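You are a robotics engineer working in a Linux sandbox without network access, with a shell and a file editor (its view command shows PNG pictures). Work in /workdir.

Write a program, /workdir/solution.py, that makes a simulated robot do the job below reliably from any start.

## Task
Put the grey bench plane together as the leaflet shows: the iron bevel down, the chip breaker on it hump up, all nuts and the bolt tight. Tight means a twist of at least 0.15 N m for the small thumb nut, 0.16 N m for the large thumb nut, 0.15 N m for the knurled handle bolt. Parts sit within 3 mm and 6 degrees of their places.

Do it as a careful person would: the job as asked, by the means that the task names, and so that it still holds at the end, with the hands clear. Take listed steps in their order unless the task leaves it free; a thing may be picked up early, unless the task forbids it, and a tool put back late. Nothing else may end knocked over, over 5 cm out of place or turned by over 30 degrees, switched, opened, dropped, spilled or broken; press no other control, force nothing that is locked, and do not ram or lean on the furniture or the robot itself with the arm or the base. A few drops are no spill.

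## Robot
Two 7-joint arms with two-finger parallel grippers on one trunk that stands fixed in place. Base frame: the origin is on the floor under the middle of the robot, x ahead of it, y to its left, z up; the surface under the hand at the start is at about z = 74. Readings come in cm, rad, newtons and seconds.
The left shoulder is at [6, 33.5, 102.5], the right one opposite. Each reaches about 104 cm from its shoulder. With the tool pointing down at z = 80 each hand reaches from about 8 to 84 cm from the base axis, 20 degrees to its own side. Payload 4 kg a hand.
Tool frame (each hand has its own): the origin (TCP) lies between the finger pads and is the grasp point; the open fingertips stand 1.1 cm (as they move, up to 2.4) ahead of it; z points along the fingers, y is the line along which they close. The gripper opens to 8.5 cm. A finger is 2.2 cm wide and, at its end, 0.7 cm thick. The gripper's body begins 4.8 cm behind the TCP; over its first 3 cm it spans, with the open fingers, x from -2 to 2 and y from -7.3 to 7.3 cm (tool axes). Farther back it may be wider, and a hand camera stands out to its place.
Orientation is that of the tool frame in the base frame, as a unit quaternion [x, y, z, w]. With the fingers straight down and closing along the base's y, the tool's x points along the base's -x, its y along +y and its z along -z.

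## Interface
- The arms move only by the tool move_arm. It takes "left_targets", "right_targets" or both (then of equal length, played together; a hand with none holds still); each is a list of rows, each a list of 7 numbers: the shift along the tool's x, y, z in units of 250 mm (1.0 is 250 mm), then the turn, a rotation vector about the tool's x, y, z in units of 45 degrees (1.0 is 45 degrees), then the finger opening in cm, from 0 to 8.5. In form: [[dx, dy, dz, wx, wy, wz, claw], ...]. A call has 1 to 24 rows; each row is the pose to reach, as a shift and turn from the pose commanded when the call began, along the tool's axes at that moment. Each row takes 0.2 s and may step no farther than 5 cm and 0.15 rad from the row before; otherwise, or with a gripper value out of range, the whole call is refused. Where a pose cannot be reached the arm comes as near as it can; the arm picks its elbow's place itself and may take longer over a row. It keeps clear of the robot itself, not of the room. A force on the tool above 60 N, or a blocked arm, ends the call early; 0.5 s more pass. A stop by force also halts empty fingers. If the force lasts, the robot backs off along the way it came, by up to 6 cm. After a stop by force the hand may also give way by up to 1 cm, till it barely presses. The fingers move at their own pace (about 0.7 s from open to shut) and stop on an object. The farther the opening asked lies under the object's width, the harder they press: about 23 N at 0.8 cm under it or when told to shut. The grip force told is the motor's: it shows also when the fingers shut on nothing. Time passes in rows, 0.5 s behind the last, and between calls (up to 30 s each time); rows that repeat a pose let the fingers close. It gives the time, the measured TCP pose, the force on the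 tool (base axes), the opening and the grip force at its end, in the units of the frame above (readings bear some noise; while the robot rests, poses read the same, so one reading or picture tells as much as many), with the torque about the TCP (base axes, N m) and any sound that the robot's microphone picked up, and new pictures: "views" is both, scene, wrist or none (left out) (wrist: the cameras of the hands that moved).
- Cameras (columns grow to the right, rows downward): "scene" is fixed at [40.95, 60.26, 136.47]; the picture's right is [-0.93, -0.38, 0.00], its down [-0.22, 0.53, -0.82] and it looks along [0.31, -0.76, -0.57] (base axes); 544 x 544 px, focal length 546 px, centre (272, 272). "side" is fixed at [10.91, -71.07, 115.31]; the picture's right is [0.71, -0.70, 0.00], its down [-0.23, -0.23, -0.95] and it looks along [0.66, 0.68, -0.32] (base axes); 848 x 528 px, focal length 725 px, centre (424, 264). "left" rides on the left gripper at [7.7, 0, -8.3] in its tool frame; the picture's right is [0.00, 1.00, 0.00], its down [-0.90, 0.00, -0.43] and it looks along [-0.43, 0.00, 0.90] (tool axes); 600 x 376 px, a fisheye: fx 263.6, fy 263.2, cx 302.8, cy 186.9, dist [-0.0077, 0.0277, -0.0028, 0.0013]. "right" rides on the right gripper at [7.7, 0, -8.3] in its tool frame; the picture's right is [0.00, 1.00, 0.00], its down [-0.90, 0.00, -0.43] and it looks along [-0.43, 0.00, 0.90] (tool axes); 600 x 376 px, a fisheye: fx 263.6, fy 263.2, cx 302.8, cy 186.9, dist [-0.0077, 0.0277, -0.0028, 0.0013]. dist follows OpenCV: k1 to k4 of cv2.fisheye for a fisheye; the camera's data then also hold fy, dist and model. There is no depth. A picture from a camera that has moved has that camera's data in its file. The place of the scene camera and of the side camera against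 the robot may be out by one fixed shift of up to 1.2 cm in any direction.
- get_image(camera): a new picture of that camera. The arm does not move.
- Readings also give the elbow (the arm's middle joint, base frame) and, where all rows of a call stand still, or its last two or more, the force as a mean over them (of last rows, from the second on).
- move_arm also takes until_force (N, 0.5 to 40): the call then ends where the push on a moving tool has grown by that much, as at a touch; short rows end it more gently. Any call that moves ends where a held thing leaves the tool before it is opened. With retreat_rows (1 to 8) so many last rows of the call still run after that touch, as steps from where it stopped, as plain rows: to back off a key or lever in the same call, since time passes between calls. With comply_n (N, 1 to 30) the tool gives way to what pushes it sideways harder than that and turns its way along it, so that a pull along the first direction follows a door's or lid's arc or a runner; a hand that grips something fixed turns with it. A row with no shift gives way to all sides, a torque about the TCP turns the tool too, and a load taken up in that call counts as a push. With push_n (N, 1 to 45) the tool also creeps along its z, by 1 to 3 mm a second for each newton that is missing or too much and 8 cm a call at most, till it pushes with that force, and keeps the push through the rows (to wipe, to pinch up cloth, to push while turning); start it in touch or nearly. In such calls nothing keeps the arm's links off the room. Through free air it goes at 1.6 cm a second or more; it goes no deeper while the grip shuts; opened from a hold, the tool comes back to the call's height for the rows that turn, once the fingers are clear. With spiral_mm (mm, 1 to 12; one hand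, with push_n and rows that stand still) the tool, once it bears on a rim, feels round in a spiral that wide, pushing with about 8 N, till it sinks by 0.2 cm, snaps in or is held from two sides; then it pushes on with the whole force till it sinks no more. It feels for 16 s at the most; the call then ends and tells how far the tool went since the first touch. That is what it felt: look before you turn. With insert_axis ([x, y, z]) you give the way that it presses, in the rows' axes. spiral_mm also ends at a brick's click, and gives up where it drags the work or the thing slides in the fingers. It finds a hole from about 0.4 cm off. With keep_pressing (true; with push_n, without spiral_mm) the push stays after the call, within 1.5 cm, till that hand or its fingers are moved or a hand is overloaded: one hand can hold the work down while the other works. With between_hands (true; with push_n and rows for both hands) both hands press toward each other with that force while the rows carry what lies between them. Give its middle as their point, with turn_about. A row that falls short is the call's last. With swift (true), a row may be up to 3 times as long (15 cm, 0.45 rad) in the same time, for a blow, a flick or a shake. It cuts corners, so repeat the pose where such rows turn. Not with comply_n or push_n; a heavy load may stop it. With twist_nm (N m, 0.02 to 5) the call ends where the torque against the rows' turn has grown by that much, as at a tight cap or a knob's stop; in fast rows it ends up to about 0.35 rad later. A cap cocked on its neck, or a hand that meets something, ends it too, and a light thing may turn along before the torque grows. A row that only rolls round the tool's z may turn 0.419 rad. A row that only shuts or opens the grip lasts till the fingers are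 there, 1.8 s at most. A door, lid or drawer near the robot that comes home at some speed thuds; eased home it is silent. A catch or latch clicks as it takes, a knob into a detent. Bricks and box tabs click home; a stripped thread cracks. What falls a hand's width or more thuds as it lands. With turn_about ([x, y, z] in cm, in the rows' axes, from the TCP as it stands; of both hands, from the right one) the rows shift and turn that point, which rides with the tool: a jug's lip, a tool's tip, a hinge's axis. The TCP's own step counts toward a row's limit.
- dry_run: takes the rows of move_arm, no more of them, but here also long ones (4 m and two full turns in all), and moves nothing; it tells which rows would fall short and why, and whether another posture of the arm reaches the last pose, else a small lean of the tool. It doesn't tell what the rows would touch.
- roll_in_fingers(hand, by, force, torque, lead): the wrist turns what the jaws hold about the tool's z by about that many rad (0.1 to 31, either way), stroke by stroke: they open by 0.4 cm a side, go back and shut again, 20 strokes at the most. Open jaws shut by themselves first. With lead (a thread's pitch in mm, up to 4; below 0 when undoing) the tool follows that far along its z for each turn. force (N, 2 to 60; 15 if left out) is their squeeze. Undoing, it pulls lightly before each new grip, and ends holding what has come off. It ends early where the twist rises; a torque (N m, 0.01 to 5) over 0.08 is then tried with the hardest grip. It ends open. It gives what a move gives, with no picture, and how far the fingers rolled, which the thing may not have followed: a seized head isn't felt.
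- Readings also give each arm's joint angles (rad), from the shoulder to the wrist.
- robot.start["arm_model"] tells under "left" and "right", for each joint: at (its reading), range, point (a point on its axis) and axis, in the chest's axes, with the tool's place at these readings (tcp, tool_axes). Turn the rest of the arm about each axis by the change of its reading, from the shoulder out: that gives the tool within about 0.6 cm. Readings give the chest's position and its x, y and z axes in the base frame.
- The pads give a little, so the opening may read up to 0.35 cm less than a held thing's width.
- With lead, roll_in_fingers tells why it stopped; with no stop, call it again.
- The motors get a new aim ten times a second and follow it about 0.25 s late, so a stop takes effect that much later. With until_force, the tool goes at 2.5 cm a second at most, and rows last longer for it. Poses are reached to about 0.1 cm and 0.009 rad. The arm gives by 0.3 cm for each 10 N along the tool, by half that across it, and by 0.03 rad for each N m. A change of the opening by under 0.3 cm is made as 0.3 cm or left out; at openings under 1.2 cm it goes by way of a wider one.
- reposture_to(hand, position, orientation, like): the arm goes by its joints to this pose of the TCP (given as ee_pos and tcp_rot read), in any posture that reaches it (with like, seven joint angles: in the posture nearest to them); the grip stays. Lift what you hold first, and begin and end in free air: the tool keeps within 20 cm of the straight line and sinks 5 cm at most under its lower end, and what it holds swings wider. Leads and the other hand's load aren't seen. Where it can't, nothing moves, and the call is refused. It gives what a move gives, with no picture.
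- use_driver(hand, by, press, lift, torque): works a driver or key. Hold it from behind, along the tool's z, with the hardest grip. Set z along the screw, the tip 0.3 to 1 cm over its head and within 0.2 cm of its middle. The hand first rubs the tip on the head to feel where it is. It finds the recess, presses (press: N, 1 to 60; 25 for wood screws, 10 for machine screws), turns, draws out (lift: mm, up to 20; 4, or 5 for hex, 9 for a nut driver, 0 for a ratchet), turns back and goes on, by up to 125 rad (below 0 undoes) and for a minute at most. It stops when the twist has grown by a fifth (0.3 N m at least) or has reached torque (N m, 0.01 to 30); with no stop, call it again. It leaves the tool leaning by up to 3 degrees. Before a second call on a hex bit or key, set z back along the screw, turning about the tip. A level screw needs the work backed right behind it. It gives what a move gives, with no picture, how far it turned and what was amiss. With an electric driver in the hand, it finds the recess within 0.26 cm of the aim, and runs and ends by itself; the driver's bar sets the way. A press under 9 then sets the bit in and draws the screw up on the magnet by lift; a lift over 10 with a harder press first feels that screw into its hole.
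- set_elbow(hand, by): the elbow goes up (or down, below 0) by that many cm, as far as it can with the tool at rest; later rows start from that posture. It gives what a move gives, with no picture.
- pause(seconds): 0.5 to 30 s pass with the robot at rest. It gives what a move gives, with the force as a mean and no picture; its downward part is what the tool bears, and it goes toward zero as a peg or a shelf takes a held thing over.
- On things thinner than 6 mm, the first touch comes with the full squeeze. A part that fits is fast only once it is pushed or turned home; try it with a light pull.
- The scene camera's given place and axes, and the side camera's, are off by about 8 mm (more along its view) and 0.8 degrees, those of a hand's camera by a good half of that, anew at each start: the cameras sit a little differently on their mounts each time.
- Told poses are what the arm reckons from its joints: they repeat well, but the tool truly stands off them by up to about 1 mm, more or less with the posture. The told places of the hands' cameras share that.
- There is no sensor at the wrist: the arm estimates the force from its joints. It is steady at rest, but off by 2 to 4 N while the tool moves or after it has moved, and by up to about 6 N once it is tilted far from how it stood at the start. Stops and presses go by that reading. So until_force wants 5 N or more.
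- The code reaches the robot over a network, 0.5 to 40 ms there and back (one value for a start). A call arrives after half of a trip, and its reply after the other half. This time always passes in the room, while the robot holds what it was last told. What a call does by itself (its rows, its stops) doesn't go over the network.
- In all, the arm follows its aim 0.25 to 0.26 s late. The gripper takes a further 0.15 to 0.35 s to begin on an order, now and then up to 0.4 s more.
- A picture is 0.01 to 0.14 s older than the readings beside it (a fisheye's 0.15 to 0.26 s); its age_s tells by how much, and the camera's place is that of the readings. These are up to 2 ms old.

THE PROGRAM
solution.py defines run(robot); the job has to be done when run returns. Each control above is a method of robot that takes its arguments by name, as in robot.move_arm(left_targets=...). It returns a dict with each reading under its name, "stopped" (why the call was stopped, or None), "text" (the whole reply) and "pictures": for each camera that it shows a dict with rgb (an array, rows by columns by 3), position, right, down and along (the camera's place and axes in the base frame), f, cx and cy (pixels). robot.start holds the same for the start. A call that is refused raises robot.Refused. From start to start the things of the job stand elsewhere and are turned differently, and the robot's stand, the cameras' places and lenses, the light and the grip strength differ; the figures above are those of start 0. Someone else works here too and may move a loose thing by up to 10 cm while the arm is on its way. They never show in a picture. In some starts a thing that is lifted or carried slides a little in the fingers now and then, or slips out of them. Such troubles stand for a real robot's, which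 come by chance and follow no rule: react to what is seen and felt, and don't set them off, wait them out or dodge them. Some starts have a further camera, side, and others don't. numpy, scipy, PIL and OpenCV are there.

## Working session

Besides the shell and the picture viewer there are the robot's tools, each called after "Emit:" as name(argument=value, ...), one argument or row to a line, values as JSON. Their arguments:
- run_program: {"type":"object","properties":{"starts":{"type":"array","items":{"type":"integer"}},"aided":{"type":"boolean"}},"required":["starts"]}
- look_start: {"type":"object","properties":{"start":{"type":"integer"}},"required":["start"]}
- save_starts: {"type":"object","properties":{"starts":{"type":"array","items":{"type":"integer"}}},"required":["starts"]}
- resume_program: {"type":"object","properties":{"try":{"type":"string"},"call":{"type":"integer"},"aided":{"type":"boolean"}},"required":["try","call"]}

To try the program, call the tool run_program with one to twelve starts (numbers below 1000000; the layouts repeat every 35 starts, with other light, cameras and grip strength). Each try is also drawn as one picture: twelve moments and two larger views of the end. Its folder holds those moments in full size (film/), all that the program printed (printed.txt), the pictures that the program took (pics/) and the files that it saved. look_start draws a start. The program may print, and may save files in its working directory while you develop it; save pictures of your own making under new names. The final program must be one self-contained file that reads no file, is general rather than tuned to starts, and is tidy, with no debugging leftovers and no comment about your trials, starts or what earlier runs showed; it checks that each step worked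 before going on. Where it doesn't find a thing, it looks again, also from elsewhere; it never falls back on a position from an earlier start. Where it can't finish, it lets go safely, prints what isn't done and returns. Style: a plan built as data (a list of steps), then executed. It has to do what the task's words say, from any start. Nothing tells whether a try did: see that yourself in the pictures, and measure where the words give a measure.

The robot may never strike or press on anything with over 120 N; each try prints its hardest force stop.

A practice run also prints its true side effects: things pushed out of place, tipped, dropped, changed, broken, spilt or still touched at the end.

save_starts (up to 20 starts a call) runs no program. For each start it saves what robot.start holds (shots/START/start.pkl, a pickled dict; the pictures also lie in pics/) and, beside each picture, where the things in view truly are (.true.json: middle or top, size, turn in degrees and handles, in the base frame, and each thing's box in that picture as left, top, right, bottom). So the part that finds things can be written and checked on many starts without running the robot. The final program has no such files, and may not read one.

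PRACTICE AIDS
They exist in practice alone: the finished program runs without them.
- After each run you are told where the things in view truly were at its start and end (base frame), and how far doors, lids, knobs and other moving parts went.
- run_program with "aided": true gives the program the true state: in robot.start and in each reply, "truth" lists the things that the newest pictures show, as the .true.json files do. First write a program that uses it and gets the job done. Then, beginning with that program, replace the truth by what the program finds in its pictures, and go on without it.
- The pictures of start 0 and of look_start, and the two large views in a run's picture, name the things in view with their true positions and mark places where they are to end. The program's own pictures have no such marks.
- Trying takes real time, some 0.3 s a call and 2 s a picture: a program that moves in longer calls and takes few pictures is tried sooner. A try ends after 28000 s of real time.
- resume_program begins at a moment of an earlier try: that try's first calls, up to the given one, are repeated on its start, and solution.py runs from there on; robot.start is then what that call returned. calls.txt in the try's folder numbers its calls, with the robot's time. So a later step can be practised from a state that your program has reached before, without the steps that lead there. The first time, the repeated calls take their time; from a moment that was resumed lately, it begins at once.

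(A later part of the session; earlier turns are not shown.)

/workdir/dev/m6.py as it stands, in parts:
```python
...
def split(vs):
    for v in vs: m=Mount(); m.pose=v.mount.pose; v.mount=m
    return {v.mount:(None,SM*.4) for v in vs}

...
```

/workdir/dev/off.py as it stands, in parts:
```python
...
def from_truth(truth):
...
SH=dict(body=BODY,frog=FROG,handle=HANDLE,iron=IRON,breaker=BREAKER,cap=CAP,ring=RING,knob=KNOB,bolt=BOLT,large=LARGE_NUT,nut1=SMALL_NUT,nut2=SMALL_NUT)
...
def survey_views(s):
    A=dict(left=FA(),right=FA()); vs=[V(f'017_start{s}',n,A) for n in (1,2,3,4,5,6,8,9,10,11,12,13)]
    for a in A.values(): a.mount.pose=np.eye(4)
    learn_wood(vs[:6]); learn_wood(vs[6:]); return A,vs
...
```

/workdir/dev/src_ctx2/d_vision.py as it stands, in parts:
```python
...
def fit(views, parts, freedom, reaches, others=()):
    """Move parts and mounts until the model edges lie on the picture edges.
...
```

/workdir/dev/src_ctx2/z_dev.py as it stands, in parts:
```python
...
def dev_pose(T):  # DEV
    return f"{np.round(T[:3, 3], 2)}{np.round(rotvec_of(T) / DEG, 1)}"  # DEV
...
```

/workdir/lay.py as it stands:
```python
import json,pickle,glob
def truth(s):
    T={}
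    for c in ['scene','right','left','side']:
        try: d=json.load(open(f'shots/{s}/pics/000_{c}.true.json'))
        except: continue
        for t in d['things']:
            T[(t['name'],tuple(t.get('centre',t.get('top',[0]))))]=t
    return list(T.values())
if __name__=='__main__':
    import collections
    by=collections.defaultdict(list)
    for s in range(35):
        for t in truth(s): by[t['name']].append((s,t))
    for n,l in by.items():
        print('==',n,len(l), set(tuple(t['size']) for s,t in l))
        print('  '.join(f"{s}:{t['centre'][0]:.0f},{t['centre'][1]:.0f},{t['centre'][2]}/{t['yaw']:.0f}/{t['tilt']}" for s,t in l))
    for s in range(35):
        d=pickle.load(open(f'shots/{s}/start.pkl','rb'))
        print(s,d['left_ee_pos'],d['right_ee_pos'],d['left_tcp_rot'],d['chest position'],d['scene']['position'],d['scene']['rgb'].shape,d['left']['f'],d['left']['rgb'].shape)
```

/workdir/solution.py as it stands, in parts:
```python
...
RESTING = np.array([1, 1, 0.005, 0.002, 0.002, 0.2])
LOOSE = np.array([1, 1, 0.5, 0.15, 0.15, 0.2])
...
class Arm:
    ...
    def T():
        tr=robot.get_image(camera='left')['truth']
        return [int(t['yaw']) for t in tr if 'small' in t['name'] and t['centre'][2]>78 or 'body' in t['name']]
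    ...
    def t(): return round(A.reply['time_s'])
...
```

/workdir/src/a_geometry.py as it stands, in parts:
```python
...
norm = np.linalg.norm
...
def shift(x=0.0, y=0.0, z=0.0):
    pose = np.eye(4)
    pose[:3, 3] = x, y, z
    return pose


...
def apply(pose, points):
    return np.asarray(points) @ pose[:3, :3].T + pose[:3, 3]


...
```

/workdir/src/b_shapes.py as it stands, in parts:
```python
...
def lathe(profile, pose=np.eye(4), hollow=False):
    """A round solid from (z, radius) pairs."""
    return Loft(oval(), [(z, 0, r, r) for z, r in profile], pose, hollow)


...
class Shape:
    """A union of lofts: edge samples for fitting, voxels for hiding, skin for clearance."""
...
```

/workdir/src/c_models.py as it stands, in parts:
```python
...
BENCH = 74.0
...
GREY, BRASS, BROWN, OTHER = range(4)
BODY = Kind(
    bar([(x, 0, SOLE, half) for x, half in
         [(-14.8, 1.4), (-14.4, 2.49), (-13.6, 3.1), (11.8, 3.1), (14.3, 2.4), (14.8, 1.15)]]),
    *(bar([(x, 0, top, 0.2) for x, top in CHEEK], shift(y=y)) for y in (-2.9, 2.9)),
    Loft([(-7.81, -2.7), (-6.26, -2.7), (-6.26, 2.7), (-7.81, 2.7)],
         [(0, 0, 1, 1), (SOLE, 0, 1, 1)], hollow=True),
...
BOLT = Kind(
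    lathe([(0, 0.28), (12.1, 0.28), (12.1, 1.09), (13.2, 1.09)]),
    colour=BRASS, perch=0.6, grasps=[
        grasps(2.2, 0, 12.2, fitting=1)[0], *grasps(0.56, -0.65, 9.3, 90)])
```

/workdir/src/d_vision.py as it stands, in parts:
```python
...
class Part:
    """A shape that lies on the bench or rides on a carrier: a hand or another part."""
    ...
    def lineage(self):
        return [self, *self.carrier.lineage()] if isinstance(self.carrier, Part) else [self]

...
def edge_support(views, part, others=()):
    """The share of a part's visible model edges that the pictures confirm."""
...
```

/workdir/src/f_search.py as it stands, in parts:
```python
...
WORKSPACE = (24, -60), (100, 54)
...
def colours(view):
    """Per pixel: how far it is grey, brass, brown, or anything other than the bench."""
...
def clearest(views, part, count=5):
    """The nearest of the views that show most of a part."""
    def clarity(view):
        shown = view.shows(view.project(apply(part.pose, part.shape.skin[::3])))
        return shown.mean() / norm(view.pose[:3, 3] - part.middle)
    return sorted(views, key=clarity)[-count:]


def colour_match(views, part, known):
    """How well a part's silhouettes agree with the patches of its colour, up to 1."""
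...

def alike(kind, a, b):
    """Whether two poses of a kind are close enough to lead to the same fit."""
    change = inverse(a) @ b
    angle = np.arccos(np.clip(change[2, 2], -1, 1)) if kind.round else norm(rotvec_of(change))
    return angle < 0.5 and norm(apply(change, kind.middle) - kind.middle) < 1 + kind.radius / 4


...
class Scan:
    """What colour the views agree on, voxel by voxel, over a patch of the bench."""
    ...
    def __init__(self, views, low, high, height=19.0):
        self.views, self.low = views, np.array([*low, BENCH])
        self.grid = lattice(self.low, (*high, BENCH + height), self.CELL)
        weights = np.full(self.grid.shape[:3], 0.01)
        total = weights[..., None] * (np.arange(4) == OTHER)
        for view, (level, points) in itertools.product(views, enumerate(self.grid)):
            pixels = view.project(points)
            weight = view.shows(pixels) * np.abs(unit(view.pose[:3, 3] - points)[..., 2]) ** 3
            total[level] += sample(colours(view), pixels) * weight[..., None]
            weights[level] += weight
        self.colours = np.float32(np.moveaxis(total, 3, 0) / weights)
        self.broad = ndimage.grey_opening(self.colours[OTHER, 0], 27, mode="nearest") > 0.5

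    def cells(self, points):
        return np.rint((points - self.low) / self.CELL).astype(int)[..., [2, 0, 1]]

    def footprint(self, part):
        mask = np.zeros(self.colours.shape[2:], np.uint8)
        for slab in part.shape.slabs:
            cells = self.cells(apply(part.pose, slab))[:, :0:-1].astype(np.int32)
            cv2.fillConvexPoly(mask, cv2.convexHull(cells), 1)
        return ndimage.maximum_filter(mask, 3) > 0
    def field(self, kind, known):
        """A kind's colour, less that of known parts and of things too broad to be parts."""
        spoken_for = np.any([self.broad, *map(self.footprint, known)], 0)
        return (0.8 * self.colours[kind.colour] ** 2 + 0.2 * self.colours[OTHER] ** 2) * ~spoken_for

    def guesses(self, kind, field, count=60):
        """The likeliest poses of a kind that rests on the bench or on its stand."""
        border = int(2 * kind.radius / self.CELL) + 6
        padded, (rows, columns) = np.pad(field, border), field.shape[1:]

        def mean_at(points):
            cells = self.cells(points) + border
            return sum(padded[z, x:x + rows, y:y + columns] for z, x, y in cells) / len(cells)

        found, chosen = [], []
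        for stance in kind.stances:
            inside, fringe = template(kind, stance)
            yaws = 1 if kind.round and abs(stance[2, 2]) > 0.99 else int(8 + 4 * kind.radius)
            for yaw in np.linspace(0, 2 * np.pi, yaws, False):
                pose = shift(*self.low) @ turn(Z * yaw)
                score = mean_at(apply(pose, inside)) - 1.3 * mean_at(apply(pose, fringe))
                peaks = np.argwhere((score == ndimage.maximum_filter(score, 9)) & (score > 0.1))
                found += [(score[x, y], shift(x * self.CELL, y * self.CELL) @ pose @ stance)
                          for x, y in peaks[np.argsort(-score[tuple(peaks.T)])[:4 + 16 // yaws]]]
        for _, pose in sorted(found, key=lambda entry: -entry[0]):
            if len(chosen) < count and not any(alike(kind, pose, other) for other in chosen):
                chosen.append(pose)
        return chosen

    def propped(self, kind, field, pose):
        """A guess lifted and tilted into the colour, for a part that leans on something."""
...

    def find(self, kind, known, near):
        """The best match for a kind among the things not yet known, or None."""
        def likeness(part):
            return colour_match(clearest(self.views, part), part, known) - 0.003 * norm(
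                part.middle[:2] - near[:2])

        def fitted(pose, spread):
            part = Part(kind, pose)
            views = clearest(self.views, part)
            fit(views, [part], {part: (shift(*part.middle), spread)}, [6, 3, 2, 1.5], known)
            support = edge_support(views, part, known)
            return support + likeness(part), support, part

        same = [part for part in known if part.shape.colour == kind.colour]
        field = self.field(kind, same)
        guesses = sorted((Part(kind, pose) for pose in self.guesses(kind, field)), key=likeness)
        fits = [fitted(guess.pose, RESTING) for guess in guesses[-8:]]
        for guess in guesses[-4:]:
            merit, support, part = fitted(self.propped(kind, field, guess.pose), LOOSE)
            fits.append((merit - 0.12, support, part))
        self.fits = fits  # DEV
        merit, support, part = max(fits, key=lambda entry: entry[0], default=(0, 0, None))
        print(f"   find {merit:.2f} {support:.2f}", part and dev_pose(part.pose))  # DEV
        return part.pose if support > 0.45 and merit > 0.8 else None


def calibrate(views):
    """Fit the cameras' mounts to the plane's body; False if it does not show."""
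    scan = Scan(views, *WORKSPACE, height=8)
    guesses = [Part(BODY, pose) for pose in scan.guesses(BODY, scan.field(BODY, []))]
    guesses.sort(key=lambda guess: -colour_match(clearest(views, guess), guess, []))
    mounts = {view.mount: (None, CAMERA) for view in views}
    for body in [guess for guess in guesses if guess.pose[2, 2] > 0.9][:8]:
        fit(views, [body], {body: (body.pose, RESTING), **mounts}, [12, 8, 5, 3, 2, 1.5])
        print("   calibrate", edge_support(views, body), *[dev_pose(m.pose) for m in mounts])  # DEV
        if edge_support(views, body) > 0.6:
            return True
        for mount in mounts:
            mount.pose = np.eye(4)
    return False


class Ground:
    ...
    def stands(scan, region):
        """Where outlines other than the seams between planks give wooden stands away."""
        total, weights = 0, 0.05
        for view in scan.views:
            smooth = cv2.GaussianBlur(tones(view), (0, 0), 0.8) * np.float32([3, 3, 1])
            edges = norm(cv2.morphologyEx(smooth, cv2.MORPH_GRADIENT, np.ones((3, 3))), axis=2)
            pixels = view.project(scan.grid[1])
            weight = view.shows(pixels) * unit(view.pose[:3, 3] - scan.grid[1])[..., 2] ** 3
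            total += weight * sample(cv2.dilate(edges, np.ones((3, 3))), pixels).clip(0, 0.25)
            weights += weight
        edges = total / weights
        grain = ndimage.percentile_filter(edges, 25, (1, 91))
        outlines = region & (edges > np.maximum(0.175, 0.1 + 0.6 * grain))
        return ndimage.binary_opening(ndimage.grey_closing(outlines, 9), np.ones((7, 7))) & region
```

```bash
cd /workdir && cp -r src dev/src_ctx3 && python - <<'EOF'
import re
p='src/f_search.py'; s=open(p).read()
s=s.replace('''def alike(kind, a, b):''','''def stand(part):
    """The block that the bolt stands in while it is loose and upright."""
    perched = part.shape is BOLT and not part.carrier and part.pose[2, 2] > 0.9
    return [Part(BLOCK, shift(*part.pose[:2, 3], BENCH))] if perched else []


def alike(kind, a, b):''')
s=s.replace('''        self.broad = ndimage.grey_opening(self.colours[OTHER, 0], 27, mode="nearest") > 0.5
''','''        self.broad = ndimage.grey_opening(self.colours[OTHER, 0], 27, mode="nearest") > 0.5
        self.top = self.bench_top()

    def bench_top(self):
        """The rectangle round the largest stretch of wood."""
        labels = ndimage.label(ndimage.binary_opening(self.colours[OTHER, 0] < 0.3, None, 2))[0]
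        cells = np.argwhere(labels == np.bincount(labels[labels > 0], minlength=1).argmax())
        corners = cv2.boxPoints(cv2.minAreaRect(np.float32(cells[:, ::-1])))
        return cv2.fillConvexPoly(np.zeros_like(labels), np.int32(np.rint(corners)), 1) > 0
''')
s=s.replace('''        """A kind's colour, less that of known parts and of things too broad to be parts."""
        spoken_for = np.any([self.broad, *map(self.footprint, known)], 0)
''','''        """A kind's colour over the bench, less that of known parts and of far broader things."""
        spoken_for = np.any([
            ndimage.maximum_filter(self.broad & ndimage.minimum_filter(self.top, 15), 5),
            ~ndimage.maximum_filter(self.top, 3), *map(self.footprint, known)], 0)
''')
s=s.replace('''        """The likeliest poses of a kind that rests on the bench or on its stand."""''','''        """The likeliest poses of a kind that rests on the bench or on its stand, best first."""''')
a=s.index('    def find(self, kind, known, near):'); b=s.index('def calibrate(views):')
s=s[:a]+'''    def find(self, part, known):
        """Set a lost part to its best match among the things not yet known, if there is one."""
        kind, last, near = part.shape, part.pose, part.middle

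        def likeness(pose):
            part.pose = pose
            match = colour_match(clearest(self.views, part), part, known + stand(part))
            return match - 0.003 * norm((part.middle - near)[:2])

        def fitted(pose, spread, handicap=0.0):
            part.pose = pose
            views, others = clearest(self.views, part), known + stand(part)
            fit(views, [part], {part: (shift(*part.middle), spread)}, [6, 3, 2, 1.5], others)
            support = edge_support(views, part, others)
            return support + likeness(part.pose) - handicap, support, part.pose

        field = self.field(kind, [other for other in known if other.shape.colour == kind.colour
                                  and part not in other.lineage()])
        guesses = self.guesses(kind, field)
        guesses[3:] = sorted(guesses[3:], key=likeness, reverse=True)
        fits = [fitted(guess, RESTING) for guess in guesses[:10]]
        fits += [fitted(self.propped(kind, field, guess), LOOSE, 0.12) for guess in guesses[:5]]
        self.fits = fits  # DEV
        merit, support, pose = max(fits, key=lambda entry: entry[0], default=(0, 0, last))
        print(f"   find {merit:.2f} {support:.2f}", dev_pose(pose))  # DEV
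        part.lost = support < 0.45 or merit < 0.8
        part.pose = last if part.lost else pose


def fit_mounts(views, body):
    """Fit the cameras' mounts to the plane's body; False if it does not show there."""
    mounts = {view.mount: (None, CAMERA) for view in views}
    fit(views, [body], {body: (body.pose, RESTING), **mounts}, [12, 8, 5, 3, 2, 1.5])
    print("   mounts", edge_support(views, body), *[dev_pose(m.pose) for m in mounts])  # DEV
    return edge_support(views, body) > 0.55


def find_body(views, body):
    """Find the plane's body in views whose mounts are not yet known."""
    def likeness(pose):
        body.pose = pose
        return colour_match(clearest(views, body), body, [])

    scan = Scan(views, *WORKSPACE, height=8)
    upright = [pose for pose in scan.guesses(BODY, scan.field(BODY, [])) if pose[2, 2] > 0.9]
    for body.pose in sorted(upright, key=likeness, reverse=True)[:8]:
        if fit_mounts(views, body):
            return True
        for view in views:
            view.mount.pose = np.eye(4)
    return False


class Ground:
    """What stands on the bench besides the parts, and where the bench is not bare."""

    BOARD, LEAFLET = 0.9, 27.0

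    def __init__(self, scan, parts):
        ours = np.any([np.zeros_like(scan.broad), *map(scan.footprint, parts)], 0)
        top = ndimage.minimum_filter(scan.top, 7, mode="constant")
        apart = top & (ndimage.distance_transform_edt(~ours) * scan.CELL > 1)
        levels = scan.grid[..., 2] - BENCH
        heights = np.max(np.cumprod(scan.colours[OTHER] > 0.75, 0) * levels, 0) * apart
        heights[ndimage.maximum_filter(scan.broad, 7)] = 0
        spouts = np.max((scan.colours[BRASS] > 0.7) * levels, 0) * apart
        bulky = ndimage.minimum_filter(heights, 7) > 5
        leaflet = scan.broad & top
        depth = ndimage.maximum_filter1d(np.cumsum(leaflet, 0), 17, 1) * scan.CELL
        heights = np.maximum.reduce([
            heights, spouts * ndimage.maximum_filter(bulky, 61),
            leaflet * np.minimum(1 + 2.8 * depth, self.LEAFLET),
            self.BOARD * self.boards(scan, apart)])
        solid = np.arange(0, self.LEAFLET, scan.CELL)[:, None, None] < heights
        cells = np.argwhere(solid & ~ndimage.binary_erosion(solid))
        cells = cells[(cells[:, 0] > 0) & (cells.sum(1) % 2 == 0)]
        self.points = cells[:, [1, 2, 0]] * scan.CELL + scan.low
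        self.taken = scan.grid[0][~top | (heights > 0)][:, :2]
        self.heights = heights * top - ~top  # DEV

    @staticmethod
    def boards(scan, region):
        """Where outlines other than the seams between planks give wooden boards away."""
'''+s[s.index('        total, weights = 0, 0.05'):]
open(p,'w').write(s)
p='src/c_models.py'; s=open(p).read()
s+='BLOCK = Shape(lathe([(0, 2.5), (4.9, 2.5)]))\n'
open(p,'w').write(s)
EOF
cat > /tmp/t3.py <<'EOF'
exec(open('/workdir/dev/off.py').read()); cv2.setNumThreads(1)
import io,contextlib
for S in map(int,sys.argv[1:]):
  A,vs=survey_views(S); T=from_truth(truth(S%35)); t0=time.time()
  P={'body':Part(BODY,np.eye(4))}; out=[]
  with contextlib.redirect_stdout(io.StringIO()): assert find_body(vs,P['body'])
  sc=Scan(vs,*WORKSPACE)
  for n in 'frog iron breaker cap handle knob ring large nut1 nut2 bolt'.split():
    k=SH[n]; p=Part(k,P['iron' if n=='breaker' else 'body'].pose,lost=True)
    with contextlib.redirect_stdout(io.StringIO()): sc.find(p,list(P.values()))
    def err(q): return min(norm(apply(q,k.middle)-t.middle) for t in T.values() if t.shape is k)
    m,s,q=max(sc.fits,key=lambda f:f[0]); out.append(f"{n}:{m:.1f}/{s:.2f}/{err(q):.1f}"+('' if q[2,2]>.99 else f'/z{q[2,2]:.1f}')+('' if k.round or q[:3,0]@T[n].pose[:3,0]>.9 else '/REV'))
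    if not p.lost: P[n]=p
  g=Ground(sc,list(P.values())); print(S,round(time.time()-t0),len(g.points),*out,flush=True)
  pickle.dump(({n:p.pose for n,p in P.items()},[a.mount.pose for a in A.values()],g.__dict__),open(f'/workdir/dev/det{S}.pkl','wb'))
EOF
(OMP_NUM_THREADS=1 timeout 560 python /tmp/t3.py 37 50 53 54 58 > /tmp/o1.txt 2>&1 &); (OMP_NUM_THREADS=1 timeout 560 python /tmp/t3.py 62 63 68 69 > /tmp/o2.txt 2>&1 &); sleep 1; echo started
```

```text
started
```

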